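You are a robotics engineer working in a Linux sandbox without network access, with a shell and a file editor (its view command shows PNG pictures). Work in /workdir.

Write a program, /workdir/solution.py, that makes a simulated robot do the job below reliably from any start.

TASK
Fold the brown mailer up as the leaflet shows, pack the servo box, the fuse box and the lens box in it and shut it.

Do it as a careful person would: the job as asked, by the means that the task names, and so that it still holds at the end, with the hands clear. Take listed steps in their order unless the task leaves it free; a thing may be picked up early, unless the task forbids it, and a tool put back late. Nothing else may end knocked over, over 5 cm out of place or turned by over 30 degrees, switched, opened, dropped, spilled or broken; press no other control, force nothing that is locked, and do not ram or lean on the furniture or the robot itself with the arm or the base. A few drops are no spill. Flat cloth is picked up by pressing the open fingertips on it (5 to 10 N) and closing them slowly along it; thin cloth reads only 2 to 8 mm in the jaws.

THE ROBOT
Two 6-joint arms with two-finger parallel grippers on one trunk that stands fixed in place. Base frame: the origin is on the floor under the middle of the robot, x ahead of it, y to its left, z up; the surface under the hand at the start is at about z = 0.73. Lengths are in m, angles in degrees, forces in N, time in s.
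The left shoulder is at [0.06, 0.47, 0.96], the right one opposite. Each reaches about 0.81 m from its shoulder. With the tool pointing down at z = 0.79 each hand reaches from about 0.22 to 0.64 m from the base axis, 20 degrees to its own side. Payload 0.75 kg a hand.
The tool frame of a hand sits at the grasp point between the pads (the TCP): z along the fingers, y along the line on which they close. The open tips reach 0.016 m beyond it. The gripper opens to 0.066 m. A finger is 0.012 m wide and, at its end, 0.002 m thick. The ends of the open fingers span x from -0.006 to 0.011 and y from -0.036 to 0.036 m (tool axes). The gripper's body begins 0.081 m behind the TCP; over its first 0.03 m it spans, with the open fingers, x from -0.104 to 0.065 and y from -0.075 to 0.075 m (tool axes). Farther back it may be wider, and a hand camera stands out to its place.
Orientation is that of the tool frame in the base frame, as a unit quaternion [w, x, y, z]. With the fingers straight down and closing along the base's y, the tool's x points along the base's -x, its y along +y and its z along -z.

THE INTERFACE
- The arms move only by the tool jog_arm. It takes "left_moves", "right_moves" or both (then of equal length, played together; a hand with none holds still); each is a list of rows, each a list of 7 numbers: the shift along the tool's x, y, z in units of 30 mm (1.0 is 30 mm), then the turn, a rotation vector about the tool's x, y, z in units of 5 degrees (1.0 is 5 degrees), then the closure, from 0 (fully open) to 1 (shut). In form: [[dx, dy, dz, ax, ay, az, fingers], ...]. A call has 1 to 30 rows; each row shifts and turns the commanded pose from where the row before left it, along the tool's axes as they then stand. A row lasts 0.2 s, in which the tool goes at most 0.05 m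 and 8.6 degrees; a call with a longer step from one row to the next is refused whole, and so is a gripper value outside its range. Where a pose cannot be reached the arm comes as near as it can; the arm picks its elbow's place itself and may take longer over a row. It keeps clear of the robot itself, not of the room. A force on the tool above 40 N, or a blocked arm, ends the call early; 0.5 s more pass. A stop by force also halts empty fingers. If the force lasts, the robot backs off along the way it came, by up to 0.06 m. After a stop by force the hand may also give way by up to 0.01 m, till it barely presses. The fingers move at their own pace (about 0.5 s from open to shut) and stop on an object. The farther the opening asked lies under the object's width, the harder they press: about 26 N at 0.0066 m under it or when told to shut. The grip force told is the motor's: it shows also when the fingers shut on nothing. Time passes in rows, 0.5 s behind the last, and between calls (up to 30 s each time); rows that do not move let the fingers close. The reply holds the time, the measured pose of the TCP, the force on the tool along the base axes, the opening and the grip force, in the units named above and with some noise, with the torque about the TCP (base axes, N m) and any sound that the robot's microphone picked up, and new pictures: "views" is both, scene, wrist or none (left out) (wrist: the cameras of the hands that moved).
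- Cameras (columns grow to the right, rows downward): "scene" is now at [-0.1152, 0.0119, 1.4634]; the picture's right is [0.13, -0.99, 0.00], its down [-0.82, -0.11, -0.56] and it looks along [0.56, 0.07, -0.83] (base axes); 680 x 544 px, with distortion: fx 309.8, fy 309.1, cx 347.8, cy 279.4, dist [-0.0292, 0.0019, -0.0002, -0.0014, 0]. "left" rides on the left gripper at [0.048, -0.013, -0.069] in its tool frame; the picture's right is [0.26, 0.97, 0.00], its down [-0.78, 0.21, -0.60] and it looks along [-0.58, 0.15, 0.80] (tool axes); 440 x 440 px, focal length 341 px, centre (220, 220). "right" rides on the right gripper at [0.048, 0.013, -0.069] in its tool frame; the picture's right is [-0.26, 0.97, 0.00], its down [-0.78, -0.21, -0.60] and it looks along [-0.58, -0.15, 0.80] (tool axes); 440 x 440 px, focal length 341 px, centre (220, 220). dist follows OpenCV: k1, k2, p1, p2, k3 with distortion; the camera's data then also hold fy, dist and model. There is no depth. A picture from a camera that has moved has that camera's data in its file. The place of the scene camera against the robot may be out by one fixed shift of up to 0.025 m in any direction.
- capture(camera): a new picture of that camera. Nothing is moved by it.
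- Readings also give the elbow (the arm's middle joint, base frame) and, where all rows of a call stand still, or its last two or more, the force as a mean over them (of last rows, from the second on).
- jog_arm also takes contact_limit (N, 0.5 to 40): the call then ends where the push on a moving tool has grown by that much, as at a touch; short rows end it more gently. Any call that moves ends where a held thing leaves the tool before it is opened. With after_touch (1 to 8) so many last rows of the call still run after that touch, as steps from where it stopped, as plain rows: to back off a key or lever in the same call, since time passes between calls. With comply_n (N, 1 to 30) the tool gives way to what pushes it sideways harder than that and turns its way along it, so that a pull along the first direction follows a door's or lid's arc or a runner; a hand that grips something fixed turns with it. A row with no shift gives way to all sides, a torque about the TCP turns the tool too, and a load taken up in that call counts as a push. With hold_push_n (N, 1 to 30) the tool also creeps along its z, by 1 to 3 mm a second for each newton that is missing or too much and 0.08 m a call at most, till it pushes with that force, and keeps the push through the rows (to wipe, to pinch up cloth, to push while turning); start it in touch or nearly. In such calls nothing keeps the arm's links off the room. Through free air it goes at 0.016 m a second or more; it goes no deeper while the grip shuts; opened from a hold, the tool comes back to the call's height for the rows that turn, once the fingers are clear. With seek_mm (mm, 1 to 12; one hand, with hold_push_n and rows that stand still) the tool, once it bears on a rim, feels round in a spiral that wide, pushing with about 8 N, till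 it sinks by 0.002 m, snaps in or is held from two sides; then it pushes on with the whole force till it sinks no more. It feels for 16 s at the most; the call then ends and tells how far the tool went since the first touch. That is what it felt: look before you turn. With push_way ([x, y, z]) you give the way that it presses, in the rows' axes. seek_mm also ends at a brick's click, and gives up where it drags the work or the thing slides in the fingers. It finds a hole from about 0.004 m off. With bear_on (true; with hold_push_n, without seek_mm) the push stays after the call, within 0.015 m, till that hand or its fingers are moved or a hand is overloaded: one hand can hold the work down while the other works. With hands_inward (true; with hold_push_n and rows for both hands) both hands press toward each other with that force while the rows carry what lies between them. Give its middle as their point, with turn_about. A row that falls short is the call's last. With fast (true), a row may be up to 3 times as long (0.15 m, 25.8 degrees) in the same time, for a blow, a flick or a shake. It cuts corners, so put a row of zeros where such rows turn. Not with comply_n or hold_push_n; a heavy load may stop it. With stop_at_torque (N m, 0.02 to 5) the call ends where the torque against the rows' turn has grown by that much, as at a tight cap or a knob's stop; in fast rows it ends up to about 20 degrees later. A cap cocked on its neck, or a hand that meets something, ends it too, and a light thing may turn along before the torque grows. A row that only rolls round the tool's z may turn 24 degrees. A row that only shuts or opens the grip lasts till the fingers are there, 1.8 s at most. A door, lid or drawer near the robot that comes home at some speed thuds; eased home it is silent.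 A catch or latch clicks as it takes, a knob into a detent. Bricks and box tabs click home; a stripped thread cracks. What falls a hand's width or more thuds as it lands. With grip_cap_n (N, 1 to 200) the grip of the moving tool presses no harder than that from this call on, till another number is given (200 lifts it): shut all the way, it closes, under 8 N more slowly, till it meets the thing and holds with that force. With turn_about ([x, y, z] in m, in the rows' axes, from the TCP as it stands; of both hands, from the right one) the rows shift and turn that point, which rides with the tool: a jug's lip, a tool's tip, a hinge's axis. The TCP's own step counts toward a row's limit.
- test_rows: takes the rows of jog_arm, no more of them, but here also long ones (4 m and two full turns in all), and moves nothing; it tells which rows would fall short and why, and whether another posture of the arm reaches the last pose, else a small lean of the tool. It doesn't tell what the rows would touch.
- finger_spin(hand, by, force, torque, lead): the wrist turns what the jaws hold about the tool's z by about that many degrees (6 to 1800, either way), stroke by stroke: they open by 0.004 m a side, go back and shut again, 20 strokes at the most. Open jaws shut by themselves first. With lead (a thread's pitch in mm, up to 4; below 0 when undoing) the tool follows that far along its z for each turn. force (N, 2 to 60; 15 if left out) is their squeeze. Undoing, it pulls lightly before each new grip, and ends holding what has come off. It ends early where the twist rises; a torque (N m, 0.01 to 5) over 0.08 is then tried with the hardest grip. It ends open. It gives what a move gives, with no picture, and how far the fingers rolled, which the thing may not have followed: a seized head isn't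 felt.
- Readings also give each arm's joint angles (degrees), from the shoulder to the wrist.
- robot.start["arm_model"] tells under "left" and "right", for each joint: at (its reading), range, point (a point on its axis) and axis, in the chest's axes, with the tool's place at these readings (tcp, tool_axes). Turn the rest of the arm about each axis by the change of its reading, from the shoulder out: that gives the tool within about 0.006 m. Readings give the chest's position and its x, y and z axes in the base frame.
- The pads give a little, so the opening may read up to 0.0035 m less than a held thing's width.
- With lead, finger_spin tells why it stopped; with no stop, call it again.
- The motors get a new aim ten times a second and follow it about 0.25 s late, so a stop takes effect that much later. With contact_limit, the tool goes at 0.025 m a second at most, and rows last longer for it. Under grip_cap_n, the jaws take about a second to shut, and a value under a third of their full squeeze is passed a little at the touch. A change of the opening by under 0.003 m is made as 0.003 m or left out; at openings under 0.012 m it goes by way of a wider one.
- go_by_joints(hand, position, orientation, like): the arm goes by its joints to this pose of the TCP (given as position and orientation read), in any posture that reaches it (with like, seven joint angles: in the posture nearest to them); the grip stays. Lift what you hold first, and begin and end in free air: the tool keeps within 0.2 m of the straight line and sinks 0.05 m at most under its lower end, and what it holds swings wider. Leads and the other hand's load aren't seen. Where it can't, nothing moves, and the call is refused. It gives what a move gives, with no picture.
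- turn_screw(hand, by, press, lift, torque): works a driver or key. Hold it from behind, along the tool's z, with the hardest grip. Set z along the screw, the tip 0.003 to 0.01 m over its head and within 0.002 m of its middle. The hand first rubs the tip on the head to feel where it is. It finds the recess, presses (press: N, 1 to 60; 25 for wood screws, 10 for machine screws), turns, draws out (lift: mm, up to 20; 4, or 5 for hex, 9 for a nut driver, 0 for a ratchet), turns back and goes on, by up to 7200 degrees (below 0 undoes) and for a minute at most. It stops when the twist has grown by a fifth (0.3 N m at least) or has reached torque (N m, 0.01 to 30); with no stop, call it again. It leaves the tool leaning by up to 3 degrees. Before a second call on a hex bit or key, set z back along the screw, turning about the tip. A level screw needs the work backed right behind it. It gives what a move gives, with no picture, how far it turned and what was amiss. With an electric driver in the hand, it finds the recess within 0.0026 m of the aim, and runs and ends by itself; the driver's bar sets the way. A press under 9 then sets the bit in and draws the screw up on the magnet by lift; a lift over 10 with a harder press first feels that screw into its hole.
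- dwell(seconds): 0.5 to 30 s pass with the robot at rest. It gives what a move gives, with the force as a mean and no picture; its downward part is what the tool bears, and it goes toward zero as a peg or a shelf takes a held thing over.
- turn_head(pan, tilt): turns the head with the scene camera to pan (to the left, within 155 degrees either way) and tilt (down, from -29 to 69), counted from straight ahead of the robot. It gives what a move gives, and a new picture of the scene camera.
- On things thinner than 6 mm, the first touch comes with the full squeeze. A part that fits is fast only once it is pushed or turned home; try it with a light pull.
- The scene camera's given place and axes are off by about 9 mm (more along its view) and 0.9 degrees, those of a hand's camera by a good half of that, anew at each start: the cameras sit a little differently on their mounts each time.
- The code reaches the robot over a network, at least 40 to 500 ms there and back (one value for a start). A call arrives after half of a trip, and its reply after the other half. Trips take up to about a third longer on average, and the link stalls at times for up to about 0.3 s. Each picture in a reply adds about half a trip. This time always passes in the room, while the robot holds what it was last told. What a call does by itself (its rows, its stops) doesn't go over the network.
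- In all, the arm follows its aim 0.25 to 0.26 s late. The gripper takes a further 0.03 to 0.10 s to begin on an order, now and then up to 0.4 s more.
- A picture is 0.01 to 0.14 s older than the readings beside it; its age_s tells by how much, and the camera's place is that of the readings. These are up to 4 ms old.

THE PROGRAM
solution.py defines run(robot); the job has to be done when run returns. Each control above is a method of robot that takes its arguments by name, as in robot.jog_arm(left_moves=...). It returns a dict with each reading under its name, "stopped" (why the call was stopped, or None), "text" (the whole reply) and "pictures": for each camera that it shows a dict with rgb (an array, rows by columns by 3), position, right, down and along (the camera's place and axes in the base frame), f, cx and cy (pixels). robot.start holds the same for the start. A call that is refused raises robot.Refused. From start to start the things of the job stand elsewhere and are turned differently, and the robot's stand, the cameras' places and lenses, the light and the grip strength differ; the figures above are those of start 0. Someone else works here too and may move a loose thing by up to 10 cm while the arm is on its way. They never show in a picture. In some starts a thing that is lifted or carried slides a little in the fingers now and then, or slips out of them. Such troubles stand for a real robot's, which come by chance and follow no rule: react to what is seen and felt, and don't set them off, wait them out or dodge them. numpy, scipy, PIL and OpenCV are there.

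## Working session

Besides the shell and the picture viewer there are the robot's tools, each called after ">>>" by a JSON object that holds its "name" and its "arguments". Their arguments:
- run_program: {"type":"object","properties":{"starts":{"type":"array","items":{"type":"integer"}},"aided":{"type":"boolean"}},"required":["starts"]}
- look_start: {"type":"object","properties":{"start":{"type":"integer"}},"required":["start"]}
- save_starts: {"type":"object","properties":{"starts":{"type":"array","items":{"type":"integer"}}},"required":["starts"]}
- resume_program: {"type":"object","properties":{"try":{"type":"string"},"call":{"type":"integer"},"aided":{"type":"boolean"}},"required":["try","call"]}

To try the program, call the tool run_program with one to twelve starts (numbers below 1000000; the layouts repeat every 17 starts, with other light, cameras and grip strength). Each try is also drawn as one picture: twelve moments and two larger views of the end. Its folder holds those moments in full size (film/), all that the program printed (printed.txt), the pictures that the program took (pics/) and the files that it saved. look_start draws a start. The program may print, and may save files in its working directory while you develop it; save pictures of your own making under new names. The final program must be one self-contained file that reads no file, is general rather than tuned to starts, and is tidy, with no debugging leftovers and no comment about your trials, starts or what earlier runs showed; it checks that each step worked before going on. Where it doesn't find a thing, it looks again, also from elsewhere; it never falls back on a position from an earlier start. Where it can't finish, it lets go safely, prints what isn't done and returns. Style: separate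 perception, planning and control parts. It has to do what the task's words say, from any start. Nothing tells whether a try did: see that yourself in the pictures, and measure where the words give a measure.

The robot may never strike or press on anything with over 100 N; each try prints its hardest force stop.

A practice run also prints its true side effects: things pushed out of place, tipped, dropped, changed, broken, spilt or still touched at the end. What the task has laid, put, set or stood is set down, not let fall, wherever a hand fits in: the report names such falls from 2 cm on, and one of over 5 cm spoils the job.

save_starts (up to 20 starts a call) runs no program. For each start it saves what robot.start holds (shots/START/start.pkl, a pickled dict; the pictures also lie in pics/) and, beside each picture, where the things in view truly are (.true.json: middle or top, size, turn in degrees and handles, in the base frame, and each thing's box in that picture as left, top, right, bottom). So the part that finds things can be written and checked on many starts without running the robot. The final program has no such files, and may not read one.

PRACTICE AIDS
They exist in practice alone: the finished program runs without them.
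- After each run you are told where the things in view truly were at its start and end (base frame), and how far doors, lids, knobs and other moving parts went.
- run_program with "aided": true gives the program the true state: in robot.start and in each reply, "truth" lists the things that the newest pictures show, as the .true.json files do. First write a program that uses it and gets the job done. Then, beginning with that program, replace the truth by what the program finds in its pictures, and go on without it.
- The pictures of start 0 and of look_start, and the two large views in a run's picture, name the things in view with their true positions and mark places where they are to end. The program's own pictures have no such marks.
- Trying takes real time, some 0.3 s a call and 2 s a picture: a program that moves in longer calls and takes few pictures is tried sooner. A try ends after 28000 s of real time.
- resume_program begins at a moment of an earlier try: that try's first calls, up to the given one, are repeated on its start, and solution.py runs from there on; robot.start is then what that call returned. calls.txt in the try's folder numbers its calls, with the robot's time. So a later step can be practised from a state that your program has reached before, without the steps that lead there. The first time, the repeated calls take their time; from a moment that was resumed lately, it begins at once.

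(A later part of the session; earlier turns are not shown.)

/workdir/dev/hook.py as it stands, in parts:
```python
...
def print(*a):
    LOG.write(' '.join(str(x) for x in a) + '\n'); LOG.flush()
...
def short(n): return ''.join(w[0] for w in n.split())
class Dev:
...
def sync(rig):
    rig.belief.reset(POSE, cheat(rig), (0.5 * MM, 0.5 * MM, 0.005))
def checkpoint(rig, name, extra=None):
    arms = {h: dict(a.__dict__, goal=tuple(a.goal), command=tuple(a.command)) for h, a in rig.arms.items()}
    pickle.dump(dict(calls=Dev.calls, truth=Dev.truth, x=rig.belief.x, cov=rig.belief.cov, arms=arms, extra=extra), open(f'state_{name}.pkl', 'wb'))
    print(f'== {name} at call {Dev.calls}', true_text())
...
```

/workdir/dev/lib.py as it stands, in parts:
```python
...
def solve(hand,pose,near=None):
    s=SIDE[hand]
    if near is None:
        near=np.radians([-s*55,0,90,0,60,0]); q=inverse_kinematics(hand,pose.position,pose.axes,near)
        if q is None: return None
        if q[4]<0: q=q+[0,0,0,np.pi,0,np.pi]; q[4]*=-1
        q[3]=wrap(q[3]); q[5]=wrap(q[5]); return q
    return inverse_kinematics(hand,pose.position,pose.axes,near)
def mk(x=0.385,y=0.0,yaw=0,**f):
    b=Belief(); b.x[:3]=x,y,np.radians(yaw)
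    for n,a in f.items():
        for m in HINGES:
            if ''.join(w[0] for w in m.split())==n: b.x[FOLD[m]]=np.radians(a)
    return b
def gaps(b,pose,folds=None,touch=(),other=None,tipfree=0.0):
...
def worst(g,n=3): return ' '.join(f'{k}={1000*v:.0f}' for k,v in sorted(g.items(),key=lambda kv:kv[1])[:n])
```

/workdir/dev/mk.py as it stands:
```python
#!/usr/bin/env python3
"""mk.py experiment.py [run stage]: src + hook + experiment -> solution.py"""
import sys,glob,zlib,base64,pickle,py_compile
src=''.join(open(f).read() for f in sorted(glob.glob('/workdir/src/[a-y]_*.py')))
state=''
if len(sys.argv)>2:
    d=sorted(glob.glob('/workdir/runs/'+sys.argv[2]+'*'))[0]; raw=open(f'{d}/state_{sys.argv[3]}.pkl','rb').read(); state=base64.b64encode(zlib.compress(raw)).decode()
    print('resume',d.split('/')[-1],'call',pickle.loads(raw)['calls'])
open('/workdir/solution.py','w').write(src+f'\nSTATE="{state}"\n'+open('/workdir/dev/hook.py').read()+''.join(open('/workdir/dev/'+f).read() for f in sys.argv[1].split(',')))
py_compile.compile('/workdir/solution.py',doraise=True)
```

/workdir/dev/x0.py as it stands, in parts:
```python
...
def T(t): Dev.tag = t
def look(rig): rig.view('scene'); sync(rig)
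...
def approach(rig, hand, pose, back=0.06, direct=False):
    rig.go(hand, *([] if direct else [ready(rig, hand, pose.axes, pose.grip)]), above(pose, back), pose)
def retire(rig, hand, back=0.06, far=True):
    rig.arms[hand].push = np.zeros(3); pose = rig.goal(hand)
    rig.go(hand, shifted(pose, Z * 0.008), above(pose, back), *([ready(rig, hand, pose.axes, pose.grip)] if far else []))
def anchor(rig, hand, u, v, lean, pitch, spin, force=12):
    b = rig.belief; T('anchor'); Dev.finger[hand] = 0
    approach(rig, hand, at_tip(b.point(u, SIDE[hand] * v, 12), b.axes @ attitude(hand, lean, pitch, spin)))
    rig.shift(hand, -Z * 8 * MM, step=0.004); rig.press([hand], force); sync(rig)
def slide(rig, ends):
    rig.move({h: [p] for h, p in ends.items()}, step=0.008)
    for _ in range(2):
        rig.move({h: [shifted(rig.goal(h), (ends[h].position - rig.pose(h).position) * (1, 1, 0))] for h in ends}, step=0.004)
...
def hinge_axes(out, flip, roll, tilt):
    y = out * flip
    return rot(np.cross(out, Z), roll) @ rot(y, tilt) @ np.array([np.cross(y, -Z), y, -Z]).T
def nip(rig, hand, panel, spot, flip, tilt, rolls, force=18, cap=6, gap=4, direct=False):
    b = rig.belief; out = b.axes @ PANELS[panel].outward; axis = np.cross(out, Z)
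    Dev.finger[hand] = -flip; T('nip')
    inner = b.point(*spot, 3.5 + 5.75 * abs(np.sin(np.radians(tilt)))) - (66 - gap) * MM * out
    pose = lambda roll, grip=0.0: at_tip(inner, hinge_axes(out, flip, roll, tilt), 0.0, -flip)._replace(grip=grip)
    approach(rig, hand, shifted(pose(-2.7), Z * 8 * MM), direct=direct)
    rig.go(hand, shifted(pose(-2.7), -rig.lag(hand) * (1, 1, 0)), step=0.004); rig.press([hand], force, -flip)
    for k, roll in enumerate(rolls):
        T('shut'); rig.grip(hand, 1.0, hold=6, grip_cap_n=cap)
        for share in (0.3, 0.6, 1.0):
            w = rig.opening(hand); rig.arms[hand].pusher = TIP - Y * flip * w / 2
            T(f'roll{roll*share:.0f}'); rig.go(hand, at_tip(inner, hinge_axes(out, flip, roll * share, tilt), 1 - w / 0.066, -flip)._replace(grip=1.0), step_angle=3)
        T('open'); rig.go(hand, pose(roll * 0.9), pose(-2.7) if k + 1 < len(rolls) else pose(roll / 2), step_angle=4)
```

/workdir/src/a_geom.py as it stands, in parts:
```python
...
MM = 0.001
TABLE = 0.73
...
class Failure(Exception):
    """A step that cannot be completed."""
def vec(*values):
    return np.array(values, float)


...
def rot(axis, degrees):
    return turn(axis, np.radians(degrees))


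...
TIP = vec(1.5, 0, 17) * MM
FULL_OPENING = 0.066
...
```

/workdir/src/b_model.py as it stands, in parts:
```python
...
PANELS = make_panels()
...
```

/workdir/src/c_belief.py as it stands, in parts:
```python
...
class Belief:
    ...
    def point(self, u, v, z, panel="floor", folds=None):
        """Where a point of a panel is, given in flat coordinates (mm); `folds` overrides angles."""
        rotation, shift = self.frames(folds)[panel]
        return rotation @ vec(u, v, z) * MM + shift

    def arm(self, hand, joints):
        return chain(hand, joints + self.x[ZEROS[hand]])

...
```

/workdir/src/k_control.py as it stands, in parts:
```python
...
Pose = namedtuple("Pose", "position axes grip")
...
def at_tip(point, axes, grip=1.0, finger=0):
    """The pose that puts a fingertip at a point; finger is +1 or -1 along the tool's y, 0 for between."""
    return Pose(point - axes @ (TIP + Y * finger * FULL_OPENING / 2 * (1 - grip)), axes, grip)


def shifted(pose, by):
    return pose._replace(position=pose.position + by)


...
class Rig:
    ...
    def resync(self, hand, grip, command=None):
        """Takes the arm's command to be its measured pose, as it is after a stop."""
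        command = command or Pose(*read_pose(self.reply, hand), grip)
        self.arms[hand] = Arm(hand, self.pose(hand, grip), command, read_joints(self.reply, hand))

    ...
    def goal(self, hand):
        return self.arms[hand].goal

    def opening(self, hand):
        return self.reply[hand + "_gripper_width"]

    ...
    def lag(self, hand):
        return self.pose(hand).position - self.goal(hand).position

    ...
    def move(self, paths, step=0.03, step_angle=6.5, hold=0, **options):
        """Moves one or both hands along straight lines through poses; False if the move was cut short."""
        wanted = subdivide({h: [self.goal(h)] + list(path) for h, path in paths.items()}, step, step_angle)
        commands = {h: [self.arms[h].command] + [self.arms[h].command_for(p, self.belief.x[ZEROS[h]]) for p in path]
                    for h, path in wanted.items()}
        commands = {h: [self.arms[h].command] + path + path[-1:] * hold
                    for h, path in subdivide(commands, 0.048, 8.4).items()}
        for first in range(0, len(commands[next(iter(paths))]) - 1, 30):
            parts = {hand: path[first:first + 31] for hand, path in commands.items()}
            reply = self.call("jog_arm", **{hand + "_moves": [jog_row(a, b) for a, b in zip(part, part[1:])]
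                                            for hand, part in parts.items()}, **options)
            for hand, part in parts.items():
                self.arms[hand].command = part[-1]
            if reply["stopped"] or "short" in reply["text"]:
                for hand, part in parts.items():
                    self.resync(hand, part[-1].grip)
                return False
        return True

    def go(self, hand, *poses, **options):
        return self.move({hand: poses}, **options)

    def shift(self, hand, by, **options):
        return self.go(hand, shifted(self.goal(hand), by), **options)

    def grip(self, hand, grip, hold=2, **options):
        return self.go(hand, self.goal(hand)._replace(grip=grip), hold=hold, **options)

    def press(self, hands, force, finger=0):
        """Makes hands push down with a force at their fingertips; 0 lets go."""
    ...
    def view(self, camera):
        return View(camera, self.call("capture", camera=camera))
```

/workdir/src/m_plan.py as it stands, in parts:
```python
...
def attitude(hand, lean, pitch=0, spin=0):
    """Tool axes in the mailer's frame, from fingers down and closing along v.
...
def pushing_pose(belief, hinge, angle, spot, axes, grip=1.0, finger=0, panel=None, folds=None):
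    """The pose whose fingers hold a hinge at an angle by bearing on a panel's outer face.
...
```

```bash
cd /workdir; dev/L 30
```

```text
/workdir/runs/024_start4
#30 drag l:85,70,13 e-1,-0,1 F-4,4,4 w0.0/25 M306,60,731,1,t0 
#31 drag r:86,-70,12 e-0,-0,0 F-5,-5,3 w0.0/26 M306,60,731,1,t0 
#32 drag l:85,69,4 e-1,-1,0 F-4,4,3 w0.0/26 r:86,-69,5 e0,1,1 F-5,-5,4 w0.0/26 M306,60,731,1,t0 
#33 drag l:85,70,4 e-1,-0,0 F-4,2,5 w0.0/26 r:86,-69,4 e-0,1,-0 F-2,-1,5 w0.0/26 M306,60,732,1,t0 
#34 drag l:85,70,4 e-1,-0,-0 F1,1,6 w0.0/26 r:86,-69,4 e-0,1,-0 F2,1,5 w0.0/26 M306,60,732,1,t0 
#35 drag l:68,16,4 e8,7,0 F-3,8,9 w0.0/26 r:59,-130,4 e1,0,-0 F4,5,0 w0.0/26 M289,14,732,-2,t0 
#36 drag l:65,11,5 e13,9,1 F7,0,2 w0.0/26 r:58,-132,3 e1,-1,-1 F5,5,-0 w0.0/26 M288,12,732,-2,t0 
#37 drag l:53,5,5 e6,4,1 F5,-1,0 w0.0/26 r:58,-132,4 e1,-2,-0 F-4,-4,2 w0.0/26 M286,10,732,-1,t0 
#38 drag l:-14,222,176 e-1,0,1 F5,-2,-1 w0.0/26 r:-13,-221,176 e-0,1,0 F5,5,-2 w0.0/26 M284,8,732,-1,t0 
#39 drag M284,8,732,-1,t0  scene
== A at call 39 M284,8,732,-1,t0 
#40 nip l:-0,155,13 e-0,1,1 F1,-0,2 w66.0/0 M284,8,732,-1,t0 
#41 nip l:-1,153,4 e-1,-0,1 F-2,4,3 w66.0/0 M284,8,732,-1,t0 
#42 nip l:-1,153,3 e-1,-1,-0 F2,-2,8 w65.6/0 M284,8,732,-1,t0 
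#43 nip l:-1,153,3 e-1,-0,-0 F3,-3,19 w65.4/0 M284,8,732,-1,t0 
#44 shut l:-1,155,3 e-1,-0,-0 F2,-4,20 w62.2/6 M283,10,732,-1,t0 
#45 roll12 l:-1,155,3 e-1,1,-0 F-3,5,20 w61.6/4 M283,10,732,-1,t0 lt=7 li=8
#46 roll24 l:0,156,4 e0,1,0 F-4,8,24 w60.4/4 M283,10,732,-1,t0 lt=9 li=19
#47 roll40 l:1,155,5 e1,1,1 F-7,13,30 w59.0/5 M283,9,732,-1,t0 lt=5 li=40
#48 open l:-3,156,3 e-3,2,-0 F3,-5,9 w66.0/0 M283,9,732,-1,t0 li=15
#49 shut l:-3,160,3 e-3,1,-0 F1,-3,10 w57.4/6 M283,13,732,-1,t0 li=15
#50 roll12 l:-3,160,4 e-3,5,1 F-6,9,25 w56.4/7 M284,13,732,-1,t0 lt=1 li=30
#51 roll24 l:-3,160,4 e-2,5,1 F-8,13,28 w55.8/5 M284,13,732,-1,t0 lt=4 li=40
#52 roll40 l:-2,159,5 e-2,4,1 F-9,16,32 w54.0/6 M284,13,732,-1,t0 lt=1 li=60
#53 open l:-1,158,7 e-1,-9,9 F-2,6,2 w61.2/0 M286,10,732,0,t0 li=28 stopped in row 2 (left hand): the force on the tool passed its limit at 46 N (the readings are from after the 
#54 open l:-11,213,160 e0,-2,4 F3,-6,-1 w66.0/0 M286,10,732,0,t0 li=28
#55 open M286,10,732,0,t0 li=28 scene
#56 nip r:-1,-157,10 e-1,0,-1 F1,0,2 w65.6/0 M286,10,732,0,t0 li=28
#57 nip r:-1,-156,3 e-2,1,-1 F-6,-5,7 w66.0/1 M286,10,732,0,t0 li=28
#58 nip r:-2,-157,3 e-2,1,-1 F-1,2,10 w65.4/0 M285,10,732,0,t0 li=28
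#59 nip r:-2,-157,2 e-2,1,-1 F2,6,20 w65.2/0 M285,10,732,0,t0 li=28
#60 shut r:-2,-158,2 e-2,1,-1 F-1,3,22 w63.6/4 M285,9,732,0,t0 li=28
#61 roll14 r:-2,-160,3 e-2,6,-4 F0,2,15 w43.0/1 M285,7,732,0,t0 li=28
#62 roll27 r:-2,-169,3 e-2,7,-10 F0,2,9 w0.0/12 M284,-2,732,0,t0 li=28
#63 roll45 r:2,-161,3 e2,-5,-0 F1,5,2 w0.0/11 M289,6,732,0,t0 li=28 rt=-1 ri=1 stopped in row 6 (right hand): the force on the tool passed its limit at 40 N (the readings are from after the
#64 open r:2,-153,12 e2,4,8 F3,6,-5 w66.0/0 M291,23,732,0,t0 li=28 rt=-1 ri=1
#65 open r:1,-132,88 e1,2,8 F1,-0,-4 w66.0/0 M291,23,732,0,t0 li=28 rt=-1 ri=1
#66 open M291,23,732,0,t0 li=28 rt=-1 ri=1 scene
== I at call 66 M291,23,732,0,t0 li=28 rt=-1 ri=1
#67 nip r:186,-70,28 e2,4,12 F-5,-6,3 w66.0/0 M291,23,732,0,t0 li=28 rt=-1 ri=1
#68 nip r:184,-73,19 e2,5,12 F-0,0,3 w66.0/0 M291,23,732,0,t0 li=28 rt=-1 ri=1
#69 nip r:179,-79,7 e-3,-1,1 F2,2,4 w66.0/0 M291,23,732,0,t0 li=28 rt=-1 ri=1
#70 nip r:178,-79,7 e-4,-1,1 F3,4,12 w66.0/0 M291,23,732,0,t0 li=28 rt=-1 ri=1
#71 shut r:177,-86,6 e-5,-0,1 F-0,1,14 w51.2/5 M290,19,732,-1,t0 li=28 rt=-1 ri=1
#72 roll10 r:181,-81,6 e-3,-6,0 F-7,-10,17 w50.2/6 M294,24,732,-1,t0 li=28 rw=13 rt=-1 ri=1
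#73 roll20 r:182,-79,7 e-2,-4,1 F-6,-10,18 w49.8/6 M295,25,732,-1,t0 li=28 rw=23 rt=-1 ri=1
#74 roll33 r:183,-76,7 e-0,-3,0 F-6,-10,17 w49.6/4 M295,25,732,0,t0 li=28 rw=34 rt=-1 ri=1
#75 open r:177,-77,8 e-6,-3,1 F4,6,7 w65.6/0 M291,27,732,-1,t0 li=27 rw=11 rt=-1 ri=1
#76 shut r:178,-94,7 e-6,-9,1 F-2,-1,9 w44.4/6 M297,25,732,-3,t0 li=27 rw=6 rt=-1 ri=1
#77 roll10 r:185,-85,8 e1,-11,1 F-5,-10,17 w44.2/5 M302,33,732,-3,t0 li=27 rw=18 rt=-1 ri=1
#78 roll20 r:185,-82,9 e2,-9,2 F-5,-10,18 w44.2/5 M303,33,732,-3,t0 li=27 rw=27 rt=-1 ri=1
#79 roll33 r:187,-78,9 e3,-6,3 F-4,-10,18 w44.0/5 M303,34,732,-2,t0 li=27 rw=39 rt=-1 ri=1
#80 open r:180,-75,7 e-4,-2,-1 F6,7,5 w66.0/0 M297,37,732,-3,t0 li=27 rw=14
#81 open r:158,-59,95 e2,-1,16 F5,8,-3 w66.0/0 M297,36,732,-3,t0 li=27 rw=14
#82 open M297,36,732,-3,t0 li=27 rw=14 scene
== W at call 82 M297,36,732,-3,t0 li=27 rw=14
```

```bash
cd /workdir; python3 - <<'E'
p='src/k_control.py'; s=open(p).read()
s=s.replace('''                    self.resync(hand, part[-1].grip)
                return False
        return True
''','''                    self.resync(hand, part[-1].grip)
                raise Failure(f"a move was cut short: {reply['stopped'] or 'out of reach'}")
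''').replace("; False if the move was cut short.",".")
open(p,'w').write(s)
p='dev/x0.py'; s=open(p).read()
s=s[:s.index('def nip(')]+'''def nip(rig, hand, panel, spot, flip, tilt, rolls, force=15, cap=6, gap=4, direct=False):
    b = rig.belief; out = b.axes @ PANELS[panel].outward; arm = rig.arms[hand]
    Dev.finger[hand] = -flip; T('nip')
    inner = b.point(*spot, 3.3 + 5.75 * abs(np.sin(np.radians(tilt)))) - (66 - gap) * MM * out
    def pose(roll, width=FULL_OPENING, grip=None):
        p = at_tip(inner + Z * 2.5 * MM * np.sin(np.radians(roll)), hinge_axes(out, flip, roll, tilt), 1 - width / FULL_OPENING, -flip)
        return p if grip is None else p._replace(grip=grip)
    approach(rig, hand, shifted(pose(-2.7), Z * 8 * MM), direct=direct)
    rig.go(hand, shifted(pose(-2.7), -rig.lag(hand) * (1, 1, 0)), step=0.004)
    for k, roll in enumerate(rolls):
        rig.press([hand], force, -flip); T('shut')
        if k == 0: rig.go(hand, pose(-2.7, (66 - gap - 3) * MM), hold=1, grip_cap_n=200)
        rig.grip(hand, 1.0, hold=3, grip_cap_n=cap)
        for to in (9, roll, roll - 22):
            w = rig.opening(hand); arm.pusher = TIP - Y * flip * w / 2
            if to == roll - 22: arm.push = arm.push * 0.7
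            T(f'roll{to:.0f}'); rig.go(hand, pose(to, w, 1.0), step_angle=3.5)
        arm.push = -Z * 4
        T('open'); rig.go(hand, pose(to), *([pose(-2.7)] if k + 1 < len(rolls) else []), step_angle=4, grip_cap_n=200)
def path(rig, hand, poses, tags=None, **kw):
    for k, p in enumerate(poses):
        if tags: T(tags[k])
        rig.go(hand, *p, **kw)
'''
open(p,'w').write(s)
E
cat > dev/x3.py <<'E'
def raise_back(rig):
    anchor(rig, 'left', -30, 45, 5, 0, 170); b = rig.belief; g = 0.0; T('under'); Dev.finger['right'] = -1
    axes = b.axes @ attitude('right', 52, 0, 0)
    approach(rig, 'right', at_tip(b.point(184, -145, 4.5), axes, g, -1))
    rig.go('right', at_tip(b.point(184, -118, 4.5), axes, g, -1), step=0.006)
    for angles in ((4, 8, 16, 24, 32), (40, 50, 60), (70, 80, 86), (80, 65, 50, 40)):
        T(f'back{angles[-1]}')
        rig.go('right', *[pushing_pose(b, 'back', a, (184, -112), b.axes @ attitude('right', 52, 0, 0.9 * a), g, -1, 'right wing', {'lid': min(a, 10), 'right wing': 30}) for a in angles], step=0.012)
    rig.shift('right', -0.06 * rig.goal('right').axes[:, 2]); look(rig)
def main(rig, extra):
    nip(rig, 'left', 'left inner', (0, 216), 1, 0, (42, 42)); retire(rig, 'left'); look(rig)
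    nip(rig, 'right', 'right inner', (0, -216), -1, 0, (45,), gap=7); retire(rig, 'right', far=False); look(rig); checkpoint(rig, 'I')
    nip(rig, 'right', 'right wing', (184, -132.4), -1, -28, (33, 33), gap=8, direct=True); retire(rig, 'right'); look(rig); checkpoint(rig, 'W')
    raise_back(rig); checkpoint(rig, 'B1')
E
python3 dev/mk.py x0.py,x3.py 024 A
```

```text
resume 024_start4 call 39
```

>>> {"name": "resume_program", "arguments": {"try": "024_start4", "call": 39, "aided": true}}

```text
start 4: the program ran to its end; ended at 189 s after 63 calls; force stops 0; side effects: mailer is still touched; picture: runs/025_start4/film.png
truly, at the start (base frame, m): brown mailer middle [0.306, 0.06, 0.731], turned -89.0 degrees; servo box middle [0.438, -0.231, 0.739], turned -18.0 degrees; brown mailer inside top [0.31, 0.06, 0.733], turned -89.0 degrees; fuse box middle [0.296, 0.344, 0.739], turned -11.0 degrees; lens box middle [0.403, 0.298, 0.739], turned 87.0 degrees; brown mailer right outer wall middle [0.307, -0.063, 0.731], turned to -0.0 degrees (shut 90.0, open 0.0); brown mailer right wall top middle [0.307, -0.096, 0.731], turned to 0.0 degrees (shut 90.0, open 0.0); brown mailer right back ear middle [0.392, -0.054, 0.731], turned to 0.0 degrees (shut 90.0, open 0.0); brown mailer right inner wall middle [0.308, -0.129, 0.731], turned to 0.0 degrees (shut 90.0, open 0.0); brown mailer left back ear middle [0.39, 0.175, 0.731], turned to 0.0 degrees (shut 90.0, open 0.0); brown mailer right front ear middle [0.222, -0.056, 0.731], turned to -0.0 degrees (shut 90.0, open 0.0); brown mailer left inner wall middle [0.304, 0.248, 0.731], turned to 0.0 degrees (shut 90.0, open 0.0); brown mailer left wall top middle [0.305, 0.215, 0.731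], turned to 0.0 degrees (shut 90.0, open 0.0); brown mailer right lid wing middle [0.478, -0.043, 0.731], turned to 0.0 degrees (shut 90.0, open 0.0); brown mailer back wall middle [0.392, 0.06, 0.731], turned to -0.0 degrees (shut 90.0, open 0.0); brown mailer left outer wall middle [0.305, 0.183, 0.731], turned to -0.0 degrees (shut 90.0, open 0.0)
truly, at the end (base frame, m): brown mailer middle [0.283, 0.004, 0.731], turned -88.0 degrees; servo box middle [0.438, -0.231, 0.739], turned -18.0 degrees; brown mailer inside top [0.287, 0.004, 0.733], turned -88.0 degrees; fuse box middle [0.296, 0.344, 0.739], turned -11.0 degrees; lens box middle [0.403, 0.298, 0.739], turned 87.0 degrees; brown mailer front wall middle [0.198, 0.001, 0.732], turned to 0.1 degrees (shut 90.0, open 0.0); brown mailer left outer wall middle [0.28, 0.127, 0.731], turned to 0.0 degrees (shut 90.0, open 0.0); brown mailer left wall top middle [0.279, 0.16, 0.732], turned to 0.5 degrees (shut 90.0, open 0.0); brown mailer back wall middle [0.369, 0.006, 0.731], turned to -0.0 degrees (shut 90.0, open 0.0); brown mailer left back ear middle [0.365, 0.121, 0.732], turned to 0.1 degrees (shut 90.0, open 0.0); brown mailer left inner wall middle [0.278, 0.188, 0.746], turned to 29.5 degrees (shut 90.0, open 0.0); brown mailer right front ear middle [0.202, -0.113, 0.732], turned to 0.1 degrees (shut 90.0, open 0.0); brown mailer right outer wall middle [0.287, -0.119, 0.732], turned to 0.1 degrees (shut 90.0, open 0.0); brown mailer right back ear middle [0.371, -0.109, 0.732], turned to 0.2 degrees (shut 90.0, open 0.0); brown mailer right lid wing middle [0.457, -0.093, 0.74], turned to 23.0 degrees (shut 90.0, open 0.0); brown mailer right inner wall middle [0.289, -0.182, 0.742], turned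 to 20.9 degrees (shut 90.0, open 0.0)
truly, parts that move: brown mailer right outer wall turns from 90 (shut) to 0 (open) degrees: -0 at the start, -0.1 to 0.1 on the way, 0.1 at the end; brown mailer right wall top turns from 90 (shut) to 0 (open) degrees: 0 at the start, -0.3 to 1 on the way, -0.1 at the end; brown mailer right back ear turns from 90 (shut) to 0 (open) degrees: 0 at the start, 0 to 0.2 on the way, 0.2 at the end; brown mailer right inner wall turns from 90 (shut) to 0 (open) degrees: 0 at the start, 0 to 47.6 on the way, 20.9 at the end; brown mailer left back ear turns from 90 (shut) to 0 (open) degrees: 0 at the start, 0 to 0.1 on the way, 0.1 at the end; brown mailer right front ear turns from 90 (shut) to 0 (open) degrees: -0 at the start, -0 to 0.1 on the way, 0.1 at the end; brown mailer left inner wall turns from 90 (shut) to 0 (open) degrees: 0 at the start, 0 to 63.6 on the way, 29.5 at the end; brown mailer left wall top turns from 90 (shut) to 0 (open) degrees: 0 at the start, 0 to 5.7 on the way, 0.5 at the end
```

```bash
cd /workdir; dev/L 43 | sed -E 's/ M[0-9]+,-?[0-9]+,73[12]/ M/'
```

```text
/workdir/runs/025_start4
#43 nip l:-1,155,3 e-1,1,0 F-1,-1,18 w65.6/0 M,-1,t0 
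#44 shut l:-1,157,3 e-0,3,0 F-2,6,20 w59.8/4 M,-1,t0 
#45 shut l:-1,157,3 e-0,3,0 F-0,6,22 w59.8/4 M,-1,t0 
#46 roll9 l:-0,157,4 e0,3,0 F-3,8,20 w59.4/7 M,-1,t0 lt=3 li=10
#47 roll42 l:1,156,5 e1,2,-0 F-5,11,25 w57.6/4 M,-1,t0 lt=6 li=41
#48 roll20 l:0,156,4 e1,2,0 F2,-1,8 w58.8/8 M,-1,t0 li=24
#49 open l:-2,153,3 e-2,-1,0 F2,-5,-1 w66.0/0 M,0,t0 li=17
#50 open l:-2,153,3 e-2,-1,0 F-0,-3,11 w65.6/0 M,0,t0 li=17
#51 open l:-2,153,3 e-2,-1,0 F1,-5,16 w65.6/0 M,0,t0 li=17
#52 shut l:-2,157,3 e-2,-2,0 F-1,-3,17 w56.6/7 M,0,t0 li=17
#53 roll9 l:-2,157,4 e-2,2,0 F-4,7,22 w55.6/7 M,0,t0 lt=1 li=30
#54 roll42 l:-1,157,5 e-1,2,-1 F-6,12,25 w52.8/5 M,0,t0 lt=2 li=64
#55 roll20 l:-0,156,4 e-0,2,0 F0,-2,8 w53.6/8 M,0,t0 li=43
#56 open l:0,152,4 e0,-2,-0 F4,-8,-2 w65.6/0 M,0,t0 li=30
#57 open l:-11,204,163 e1,-1,0 F3,-6,-1 w65.6/0 M,0,t0 li=30
#58 open M,0,t0 li=30 scene
#59 nip r:0,-158,11 e0,-1,-0 F1,-0,2 w66.0/0 M,0,t0 li=30
#60 nip r:0,-156,3 e1,-0,-0 F-2,-4,3 w66.0/0 M,0,t0 li=30
#61 nip r:-1,-157,2 e0,-1,-1 F3,2,9 w65.6/0 M,0,t0 li=30
#62 nip r:-1,-157,2 e-0,-1,-1 F3,3,14 w65.6/0 M,0,t0 li=30
#63 shut r:-2,-161,2 e-1,-4,-1 F-1,-6,19 w57.2/5 M,0,t0 li=30 ri=1
#64 shut r:-2,-161,2 e-1,-4,-1 F-2,-5,19 w57.0/4 M,0,t0 li=30 ri=1
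#65 roll9 r:-1,-161,3 e-1,-3,-1 F-4,-6,19 w56.8/3 M,0,t0 li=30 ri=12
#66 roll45 r:-1,-160,4 e-1,-3,-2 F-7,-14,26 w55.2/6 M,0,t0 li=30 rt=1 ri=48
#67 roll23 r:0,-159,3 e0,-2,-1 F2,4,5 w54.8/4 M,0,t0 li=30 ri=26
#68 open r:1,-158,3 e1,-1,-1 F2,6,-2 w65.8/0 M,0,t0 li=30 ri=21
#69 open r:0,-134,79 e1,-0,-0 F1,0,-3 w65.6/0 M,0,t0 li=30 ri=21
#70 open M,0,t0 li=30 ri=21 scene
== I at call 70 M,0,t0 li=30 ri=21
#71 nip r:185,-75,14 e1,-1,0 F-4,-5,4 w65.6/0 M,0,t0 li=30 ri=21
#72 nip r:186,-74,7 e2,0,1 F-3,-4,3 w65.6/0 M,0,t0 li=30 ri=21
#73 nip r:185,-73,7 e2,0,1 F3,0,8 w65.6/0 M,0,t0 li=30 ri=21
#74 nip r:184,-74,7 e1,-0,1 F6,3,14 w66.0/1 M,0,t0 li=30 ri=21
#75 shut r:183,-77,6 e-1,-3,1 F-5,-6,19 w56.4/4 M,0,t0 li=30 rw=1 ri=21
#76 shut r:183,-77,6 e-1,-3,1 F-6,-6,20 w56.4/5 M,0,t0 li=30 rw=1 ri=21
#77 roll9 r:183,-77,6 e-0,-2,0 F-5,-7,20 w55.2/7 M,0,t0 li=30 rw=14 ri=21
#78 roll33 r:184,-76,7 e0,-1,-1 F-6,-8,20 w53.2/3 M,0,t0 li=30 rw=40 ri=21
#79 roll11 r:184,-78,7 e0,-4,1 F4,3,6 w54.0/6 M,0,t0 li=30 rw=16 ri=21
#80 open r:185,-75,7 e1,-0,1 F3,6,-1 w66.0/0 M,0,t0 li=30 rw=16 ri=21
#81 open r:185,-75,7 e1,-1,1 F1,2,12 w66.0/0 M,0,t0 li=30 rw=16 ri=21
#82 open r:184,-75,6 e1,-1,1 F3,5,16 w66.0/0 M,0,t0 li=30 rw=16 ri=21
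#83 shut r:183,-80,6 e-1,1,1 F2,3,16 w52.4/8 M,0,t0 li=30 rw=16 ri=21
#84 roll9 r:183,-79,6 e-1,-4,0 F-7,-8,21 w51.6/4 M,0,t0 li=30 rw=29 ri=21
#85 roll33 r:185,-79,7 e1,-3,-1 F-7,-9,20 w47.2/7 M,1,t0 li=30 rw=53 ri=21
#86 roll11 r:186,-82,7 e2,-7,1 F2,3,8 w46.2/4 M,1,t0 li=30 rw=30 ri=21
#87 open r:187,-75,7 e2,-1,1 F6,7,-0 w66.0/0 M,2,t0 li=30 rw=24 ri=21
#88 open r:-1,-200,168 e2,1,-0 F2,6,-1 w66.0/0 M,2,t0 li=30 rw=24 ri=21
#89 open M,2,t0 li=30 rw=24 ri=21 scene
== W at call 89 M,2,t0 li=30 rw=24 ri=21
#90 anchor l:-22,128,127 e6,83,115 F-3,5,0 w0.0/23 M,2,t0 li=30 ri=21
#91 anchor l:-31,47,12 e-1,2,-0 F-3,6,3 w0.0/23 M,2,t0 li=30 ri=21
#92 anchor l:-30,45,4 e-0,0,0 F-2,8,5 w0.0/23 M,2,t0 li=30 ri=21
#93 anchor l:-30,45,4 e-0,-0,0 F1,-2,7 w0.0/23 M,2,t0 li=30 ri=21
#94 anchor l:-30,45,4 e-0,0,0 F2,-4,14 w0.0/23 M,2,t0 li=30 ri=21
#95 under r:184,-144,5 e0,1,0 F-6,-3,4 w66.0/0 M,2,t0 li=30 rw=24
#96 under r:185,-118,4 e2,0,-0 F-5,-4,3 w66.0/0 M,2,t0 li=30 rw=24
#97 back32 r:149,-108,87 e1,1,-1 F6,3,-4 w66.0/0 M,2,t0 li=30 rw=23
#98 back60 r:98,-108,122 e1,1,0 F6,4,-3 w66.0/0 M,2,t0 li=30 rw=23 ri=21
#99 back86 r:41,-109,126 e1,0,-1 F6,3,-3 w66.0/0 M,2,t0 li=30 ri=21
#100 back40 r:135,-109,100 e-0,0,-1 F-6,-3,1 w66.0/0 M,2,t0 li=30 rw=23
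#101 back40 r:137,-156,138 e1,0,0 F5,3,-4 w66.0/0 M,2,t0 li=30 rw=23 ri=21
#102 back40 M,2,t0 li=30 rw=23 ri=21 scene
== B1 at call 102 M,2,t0 li=30 rw=23 ri=21
```

```bash
cd /workdir; cat > dev/x3.py <<'E'
def main(rig, extra):
    b = rig.belief; g = 0.0; Dev.finger['right'] = -1
    anchor(rig, 'left', -30, 45, 5, 0, 170)
    axes = b.axes @ attitude('right', 52, 0, 0)
    approach(rig, 'right', at_tip(b.point(184, -145, 4.5), axes, g, -1))
    rig.go('right', at_tip(b.point(184, -108, 4.5), axes, g, -1), step=0.006); checkpoint(rig, 'U')
    for a in (0, 3, 6, 9, 12, 16, 20, 25, 32):
        T(f'back{a}')
        rig.go('right', pushing_pose(b, 'back', a, (184, -102), b.axes @ attitude('right', 52, 0, 0.9 * a), g, -1, 'right wing', {'lid': min(a, 10), 'right wing': 30}), step=0.012)
        if a in (3, 12): rig.view('right')
    rig.shift('right', -0.06 * rig.goal('right').axes[:, 2]); look(rig)
E
python3 dev/mk.py x0.py,x3.py 025 W
```

```text
resume 025_start4 call 89
```

>>> {"name": "resume_program", "arguments": {"try": "025_start4", "call": 89, "aided": true}}

```text
start 4: the program ran to its end; ended at 187 s after 20 calls; force stops 0; side effects: mailer is still touched; picture: runs/026_start4/film.png
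truly, at the start (base frame, m): brown mailer middle [0.306, 0.06, 0.731], turned -89.0 degrees; servo box middle [0.438, -0.231, 0.739], turned -18.0 degrees; brown mailer inside top [0.31, 0.06, 0.733], turned -89.0 degrees; fuse box middle [0.296, 0.344, 0.739], turned -11.0 degrees; lens box middle [0.403, 0.298, 0.739], turned 87.0 degrees; brown mailer right outer wall middle [0.307, -0.063, 0.731], turned to -0.0 degrees (shut 90.0, open 0.0); brown mailer right wall top middle [0.307, -0.096, 0.731], turned to 0.0 degrees (shut 90.0, open 0.0); brown mailer right back ear middle [0.392, -0.054, 0.731], turned to 0.0 degrees (shut 90.0, open 0.0); brown mailer right inner wall middle [0.308, -0.129, 0.731], turned to 0.0 degrees (shut 90.0, open 0.0); brown mailer left back ear middle [0.39, 0.175, 0.731], turned to 0.0 degrees (shut 90.0, open 0.0); brown mailer right front ear middle [0.222, -0.056, 0.731], turned to -0.0 degrees (shut 90.0, open 0.0); brown mailer left inner wall middle [0.304, 0.248, 0.731], turned to 0.0 degrees (shut 90.0, open 0.0); brown mailer left wall top middle [0.305, 0.215, 0.731], turned to 0.0 degrees (shut 90.0, open 0.0); brown mailer right lid wing middle [0.478, -0.043, 0.731], turned to 0.0 degrees (shut 90.0, open 0.0); brown mailer back wall middle [0.392, 0.06, 0.731], turned to -0.0 degrees (shut 90.0, open 0.0); brown mailer left outer wall middle [0.305, 0.183, 0.731], turned to -0.0 degrees (shut 90.0, open 0.0)
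truly, at the end (base frame, m): brown mailer middle [0.283, 0.004, 0.731], turned -88.0 degrees; servo box middle [0.438, -0.231, 0.739], turned -18.0 degrees; brown mailer inside top [0.287, 0.004, 0.733], turned -88.0 degrees; fuse box middle [0.296, 0.344, 0.739], turned -11.0 degrees; lens box middle [0.403, 0.298, 0.739], turned 87.0 degrees; brown mailer front wall middle [0.197, 0.002, 0.732], turned to 0.1 degrees (shut 90.0, open 0.0); brown mailer left outer wall middle [0.28, 0.127, 0.732], turned to 0.0 degrees (shut 90.0, open 0.0); brown mailer left wall top middle [0.279, 0.16, 0.732], turned to 0.5 degrees (shut 90.0, open 0.0); brown mailer back wall middle [0.369, 0.007, 0.734], turned to 3.9 degrees (shut 90.0, open 0.0); brown mailer left back ear middle [0.364, 0.121, 0.733], turned to 0.1 degrees (shut 90.0, open 0.0); brown mailer left inner wall middle [0.278, 0.188, 0.746], turned to 29.5 degrees (shut 90.0, open 0.0); brown mailer right lid wing middle [0.457, -0.093, 0.747], turned to 22.8 degrees (shut 90.0, open 0.0); brown mailer right back ear middle [0.371, -0.108, 0.734], turned to 0.2 degrees (shut 90.0, open 0.0); brown mailer right front ear middle [0.202, -0.113, 0.732], turned to 0.1 degrees (shut 90.0, open 0.0); brown mailer right outer wall middle [0.287, -0.119, 0.732], turned to 0.0 degrees (shut 90.0, open 0.0); brown mailer right inner wall middle [0.288, -0.182, 0.742], turned to 20.9 degrees (shut 90.0, open 0.0)
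truly, parts that move: brown mailer right outer wall turns from 90 (shut) to 0 (open) degrees: -0 at the start, -0.1 to 0.1 on the way, 0 at the end; brown mailer right wall top turns from 90 (shut) to 0 (open) degrees: 0 at the start, -0.3 to 1 on the way, -0.1 at the end; brown mailer right back ear turns from 90 (shut) to 0 (open) degrees: 0 at the start, 0 to 0.2 on the way, 0.2 at the end; brown mailer right inner wall turns from 90 (shut) to 0 (open) degrees: 0 at the start, 0 to 47.6 on the way, 20.9 at the end; brown mailer left back ear turns from 90 (shut) to 0 (open) degrees: 0 at the start, 0 to 0.1 on the way, 0.1 at the end; brown mailer right front ear turns from 90 (shut) to 0 (open) degrees: -0 at the start, -0 to 0.1 on the way, 0.1 at the end; brown mailer left inner wall turns from 90 (shut) to 0 (open) degrees: 0 at the start, 0 to 63.6 on the way, 29.5 at the end; brown mailer left wall top turns from 90 (shut) to 0 (open) degrees: 0 at the start, 0 to 5.7 on the way, 0.5 at the end
```

```bash
cd /workdir; sed -i 's/cut -c1/sed -E "s\/ M([0-9]+,-?[0-9]+),73[12],\/ M\\1,\/; s\/,t0\/\/" | cut -c1/' dev/L; dev/L 95
```

```text
/workdir/runs/026_start4
#95 anchor r:184,-145,4 e0,0,-0 F-4,-2,3 w66.0/0 M283,4,2 li=30 rw=24
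#96 anchor r:185,-108,5 e1,0,0 F-6,-3,4 w66.0/0 M283,4,2 li=30 rw=24
== U at call 96 M283,4,2 li=30 rw=24
#97 back0 r:184,-103,4 e0,-2,-4 F-2,-1,-3 w66.0/0 M283,4,2 li=30 rw=24
#98 back3 r:183,-102,16 e-0,-1,-3 F7,3,-6 w66.0/0 M283,4,2 b=2 l=1 li=30 rw=28
#99 back3 M283,4,2 b=2 l=1 li=30 rw=28 right
#100 back6 r:180,-103,25 e-0,-1,-4 F8,3,-6 w66.0/0 M283,4,2 b=5 l=2 li=30 rw=31
#101 back9 r:178,-104,34 e0,-2,-4 F9,3,-6 w66.0/0 M283,4,2 b=7 l=3 li=30 rw=35
#102 back12 r:176,-104,41 e1,-2,-5 F8,3,-7 w66.0/0 M283,4,2 b=9 l=5 li=30 rw=37
#103 back12 M283,4,2 b=9 l=5 li=30 rw=37 right
#104 back16 r:173,-105,49 e2,-3,-5 F8,3,-6 w66.0/0 M283,4,2 b=11 l=6 li=30 rw=38
#105 back20 r:169,-105,56 e2,-3,-6 F8,3,-5 w66.0/0 M283,4,2 b=14 l=8 li=30 rw=40
#106 back25 r:164,-105,67 e3,-4,-5 F8,2,-7 w66.0/0 M283,4,2 b=17 l=8 li=30 rw=45
#107 back32 r:156,-105,80 e4,-4,-5 F8,2,-6 w66.0/0 M283,4,2 b=23 l=9 li=30 rw=47
#108 back32 r:153,-149,121 e2,-1,-1 F5,3,-4 w66.0/0 M283,4,2 b=4 li=30 rw=23 ri=21
#109 back32 M283,4,2 b=4 li=30 rw=23 ri=21 scene
```

```bash
cd /workdir; cat >> dev/opt.py <<'E'
def swung(pose, pivot, axis, angle):
    R = rot(axis, angle); return Pose(pivot + R @ (pose.position - pivot), R @ pose.axes, pose.grip)
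def hinge_axes(out, flip, roll, tilt):
    y = out * flip
    return rot(np.cross(out, Z), roll) @ rot(y, tilt) @ np.array([np.cross(y, -Z), y, -Z]).T
def show(b,hand,states,touch=(),other=None,ys=(-0.05,0.03),tipfree=0.0):
    for f,p in states:
        qs=[solve(hand,shifted(p,Y*y)) for y in ys]
        print('  ',' '.join(f"{''.join(w[0] for w in k.split())}={v:.0f}" for k,v in f.items()),'|',worst(gaps(b,p,f,touch,other,tipfree)),'|',*[None if q is None else np.degrees(q[2:]).round().astype(int) for q in qs])
E
cat > /tmp/t.py <<'E'
import sys; sys.path.insert(0,'/workdir/dev')
from opt import *
b=mk(0.28,0,ri=22,li=22)
an=at_tip(b.point(-30,45,3),attitude('left',5,0,170))
p0=at_tip(b.point(184,-112,1.5,'right wing',{'right wing':36}),attitude('right',52,0,0))
show(b,'right',[({'back':a,'right wing':36},swung(p0,b.point(56.5,0,1.5),-Y,a)) for a in (0,20,40,60,75,88)],['right wing'],an)
print('front'); b=mk(0.36,0,ri=22,li=22,b=52,rw=22)
for flip,t,v in ((1,-20,-45),(-1,20,-45),(1,20,-45),(-1,-20,-45)):
    print(flip,t,hinge_axes(-X,flip,0,t)[:,0].round(2),hinge_axes(-X,flip,0,t)[:,2].round(2))
    show(b,'right',[({'front':max(r,0)},at_tip(b.point(-53,v,5),hinge_axes(-X,flip,r,t),g,-flip)) for r,g in ((-3,0),(42,0.2))]+[({'front':90+r-6},at_tip(b.point(-56.5-28,v,1.5,'front',{'front':90+r-6}),hinge_axes(-X,flip,r,t),1.0)) for r in (0,45)],['front','floor'])
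E
python3 /tmp/t.py
```

```text
   b=0 rw=36 | table=14 lid=28 right wing=39 | [ 99  79  49 -44] [ 90  81  44 -35]
   b=20 rw=36 | lid=28 right wing=39 left wing=40 | [114 101  41 -76] [105 104  34 -70]
   b=40 rw=36 | lid=28 right wing=39 left wing=40 | [ 129  131   43 -116] [ 119  141   35 -115]
   b=60 rw=36 | lid=28 right wing=39 left wing=40 | [ 141  156   58 -149] [ 130  169   50 -151]
   b=75 rw=36 | lid=28 plate=38 right wing=39 | [ 147  168   77 -167] [ 135 -179   67 -168]
   b=88 rw=36 | plate=0 lid=28 right wing=39 | [ 150  176   95 -179] [ 137 -172   83 -179]
front
1 -20 [ 0.   -0.94 -0.34] [ 0.    0.34 -0.94]
   f=0 | plate=14 right front ear=28 right outer=33 | [117  31  17 -63] [100  17  24 -43]
   f=42 | right outer=18 floor=26 table=29 | [ 88  44  72 -67] [ 69  46  76 -56]
   f=84 | right front ear=9 left front ear=39 front=39 | [112  29  26 -63] [ 95  20  33 -47]
   f=129 | lid=-1 back=-1 right back ear=0 | [ 77  43  80 -65] [ 56  45  84 -53]
-1 20 [0.   0.94 0.34] [ 0.    0.34 -0.94]
   f=0 | plate=14 right front ear=30 right outer=34 | [118  32  16 115] [100  17  24 137]
   f=42 | right outer=19 floor=26 table=28 | [ 88  44  72 112] [ 70  46  75 123]
   f=84 | right front ear=11 left front ear=39 front=39 | [113  29  26 116] [ 95  20  32 132]
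   f=129 | lid=-1 back=-1 right back ear=0 | [ 77  43  80 115] [ 57  45  84 127]
1 20 [ 0.   -0.94  0.34] [ 0.   -0.34 -0.94]
   f=0 | plate=14 left outer=39 left top=39 | [ 82 -11  69 -18] [ 52 -10  85 -18]
   f=42 | floor=25 table=28 back=31 | [ 44  17 111 -47] None
   f=84 | front=36 right front ear=38 left front ear=38 | [ 76 -10  75 -24] [ 43  -8  92 -23]
   f=129 | lid=-1 back=-1 floor=23 | None None
-1 -20 [ 0.    0.94 -0.34] [ 0.   -0.34 -0.94]
   f=0 | plate=14 left outer=39 left top=39 | [ 83 -12  69 162] [ 53 -10  84 162]
   f=42 | floor=26 table=29 back=31 | [ 45  17 110 133] None
   f=84 | front=26 right front ear=38 left front ear=39 | [ 77 -10  75 156] [ 45  -8  92 157]
   f=129 | lid=-1 back=-0 tuck=23 | None None
```

```bash
cd /workdir; python3 - <<'E'
p='dev/x0.py'; s=open(p).read()
s=s.replace("direct=False):\n    b = rig.belief; out","direct=False, stay=False):\n    b = rig.belief; out").replace("if k + 1 < len(rolls) else []","if k + 1 < len(rolls) or stay else []")
s+='''def raise_back(rig, top=82):
    anchor(rig, 'left', -30, 45, 5, 0, 170); b = rig.belief; T('under'); Dev.finger['right'] = -1
    axes = b.axes @ attitude('right', 52, 0, 0); along = axes[:, 2]
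    approach(rig, 'right', at_tip(b.point(184, -145, 4.5), axes, 0.0, -1))
    def hold(a, grip):
        y = np.cross(along, b.axes @ rot(-Y, a) @ X); y *= -1 / np.linalg.norm(y)
        w = np.degrees(np.arctan(np.tan(np.radians(36)) * np.cos(np.radians(a))))
        return at_tip(b.point(184, -110, 1.5, 'right wing', {'back': a, 'right wing': w}), np.array([np.cross(y, along), y, along]).T, grip, -1)
    rig.go('right', at_tip(b.point(184, -112, 4.5), axes, 0.0, -1), hold(0, 0.0), step=0.006)
    T('pinch'); rig.go('right', *[hold(0, g) for g in np.linspace(0.1, 0.9, 9)])
    rig.go('right', hold(0, 1.0), hold=3, grip_cap_n=14)
    for angles in ((8, 16, 24, 32), (40, 50, 60), (70, top), (70, 60, 50, top - 37)):
        T(f'back{angles[-1]}'); rig.go('right', *[hold(a, 1.0) for a in angles], step=0.012)
    T('off'); rig.grip('right', 0.6, grip_cap_n=200); rig.shift('right', -0.05 * along); look(rig)
def pinch_fold(rig, hand, hinge, length, spot, flip, tilt, a0, roll=45):
    b = rig.belief; out = b.axes @ PANELS[hinge].outward; root = b.point(*spot, 3); h = length * np.sin(np.radians(a0))
    rig.arms[hand].push = np.zeros(3); lift = Z * 5.75 * MM * abs(np.sin(np.radians(tilt))); path = []
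    for a in np.radians([a0, a0 + 5, a0 + 12, a0 + 20, a0 + 32, 75, 90]):
        z = length * np.sin(a) - h; w = min(66, h / np.tan(a) + 3 - 0.1 * h)
        path.append(at_tip(root + lift + (z * Z + (z / np.tan(a) - 1.5) * out) * MM, hinge_axes(out, flip, 0, tilt), min(1, 1 - w / 66), -flip))
    for k, p in enumerate(path): T(f'curl{k}'); rig.go(hand, p, step=0.004)
    rig.grip(hand, 1.0); start = rig.goal(hand); axis = np.cross(out, Z)
    for a in (15, 30, roll, 6):
        T(f'over{a}'); rig.go(hand, swung(start, b.point(*spot, 1.5), axis, a), step_angle=4)
    T('off'); rig.grip(hand, 0.5)
'''
open(p,'w').write(s)
E
cat > dev/x3.py <<'E'
def main(rig, extra):
    raise_back(rig); checkpoint(rig, 'B1'); b = rig.belief
    retire(rig, 'right'); rig.press(['left'], 6); T('drag')
    slide(rig, {'left': shifted(rig.goal('left'), vec(0.36, 0.0, TABLE) - b.origin)}); retire(rig, 'left'); look(rig); checkpoint(rig, 'B')
    nip(rig, 'right', 'front', (-115.7, -55), 1, -15, (42, 42), gap=3.5, stay=True); sync(rig); checkpoint(rig, 'F1')
    pinch_fold(rig, 'right', 'front', 59, (-56.5, -55), 1, -15, 29); retire(rig, 'right'); look(rig); checkpoint(rig, 'F')
E
python3 dev/mk.py x0.py,x3.py 025 W
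```

```text
resume 025_start4 call 89
```

>>> {"name": "resume_program", "arguments": {"try": "025_start4", "call": 89, "aided": true}}

```text
start 4: the program ran to its end; ended at 211 s after 27 calls; force stops 0; side effects: none; picture: runs/027_start4/film.png
truly, at the start (base frame, m): brown mailer middle [0.306, 0.06, 0.731], turned -89.0 degrees; servo box middle [0.438, -0.231, 0.739], turned -18.0 degrees; brown mailer inside top [0.31, 0.06, 0.733], turned -89.0 degrees; fuse box middle [0.296, 0.344, 0.739], turned -11.0 degrees; lens box middle [0.403, 0.298, 0.739], turned 87.0 degrees; brown mailer right outer wall middle [0.307, -0.063, 0.731], turned to -0.0 degrees (shut 90.0, open 0.0); brown mailer right wall top middle [0.307, -0.096, 0.731], turned to 0.0 degrees (shut 90.0, open 0.0); brown mailer right back ear middle [0.392, -0.054, 0.731], turned to 0.0 degrees (shut 90.0, open 0.0); brown mailer right inner wall middle [0.308, -0.129, 0.731], turned to 0.0 degrees (shut 90.0, open 0.0); brown mailer left back ear middle [0.39, 0.175, 0.731], turned to 0.0 degrees (shut 90.0, open 0.0); brown mailer right front ear middle [0.222, -0.056, 0.731], turned to -0.0 degrees (shut 90.0, open 0.0); brown mailer left inner wall middle [0.304, 0.248, 0.731], turned to 0.0 degrees (shut 90.0, open 0.0); brown mailer left wall top middle [0.305, 0.215, 0.731], turned to 0.0 degrees (shut 90.0, open 0.0); brown mailer right lid wing middle [0.478, -0.043, 0.731], turned to 0.0 degrees (shut 90.0, open 0.0); brown mailer back wall middle [0.392, 0.06, 0.731], turned to -0.0 degrees (shut 90.0, open 0.0); brown mailer left outer wall middle [0.305, 0.183, 0.731], turned to -0.0 degrees (shut 90.0, open 0.0)
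truly, at the end (base frame, m): brown mailer middle [0.352, -0.001, 0.731], turned -93.0 degrees; fuse box middle [0.296, 0.344, 0.739], turned -11.0 degrees; lens box middle [0.403, 0.298, 0.739], turned 87.0 degrees; brown mailer right front ear middle [0.261, -0.112, 0.732], turned to 0.2 degrees (shut 90.0, open 0.0); brown mailer front wall middle [0.266, 0.003, 0.732], turned to 0.8 degrees (shut 90.0, open 0.0); brown mailer right outer wall middle [0.346, -0.124, 0.732], turned to 0.0 degrees (shut 90.0, open 0.0); brown mailer right wall top middle [0.344, -0.157, 0.732], turned to -0.1 degrees (shut 90.0, open 0.0); brown mailer right inner wall middle [0.342, -0.187, 0.742], turned to 20.3 degrees (shut 90.0, open 0.0); brown mailer left front ear middle [0.273, 0.118, 0.732], turned to 0.1 degrees (shut 90.0, open 0.0); brown mailer right back ear middle [0.428, -0.12, 0.744], turned to 0.2 degrees (shut 90.0, open 0.0); brown mailer back wall middle [0.435, -0.005, 0.745], turned to 26.3 degrees (shut 90.0, open 0.0); brown mailer left outer wall middle [0.358, 0.122, 0.732], turned to 0.0 degrees (shut 90.0, open 0.0); brown mailer left inner wall middle [0.361, 0.183, 0.746], turned to 29.2 degrees (shut 90.0, open 0.0); brown mailer left wall top middle [0.359, 0.155, 0.732], turned to 0.5 degrees (shut 90.0, open 0.0); brown mailer left back ear middle [0.439, 0.109, 0.744], turned to 0.1 degrees (shut 90.0, open 0.0); brown mailer right lid wing middle [0.502, -0.111, 0.789], turned to 23.0 degrees (shut 90.0, open 0.0)
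truly, parts that move: brown mailer right outer wall turns from 90 (shut) to 0 (open) degrees: -0 at the start, -0 to 0.1 on the way, 0 at the end; brown mailer right wall top turns from 90 (shut) to 0 (open) degrees: 0 at the start, -0.1 to 0 on the way, -0.1 at the end; brown mailer right back ear turns from 90 (shut) to 0 (open) degrees: 0 at the start, 0 to 0.2 on the way, 0.2 at the end; brown mailer right inner wall turns from 90 (shut) to 0 (open) degrees: 0 at the start, 0 to 20.9 on the way, 20.3 at the end; brown mailer left back ear turns from 90 (shut) to 0 (open) degrees: 0 at the start, 0 to 0.1 on the way, 0.1 at the end; brown mailer right front ear turns from 90 (shut) to 0 (open) degrees: -0 at the start, -0 to 0.2 on the way, 0.2 at the end; brown mailer left inner wall turns from 90 (shut) to 0 (open) degrees: 0 at the start, 0 to 29.5 on the way, 29.2 at the end; brown mailer left wall top turns from 90 (shut) to 0 (open) degrees: 0 at the start, 0 to 0.5 on the way, 0.5 at the end
FAILED
```

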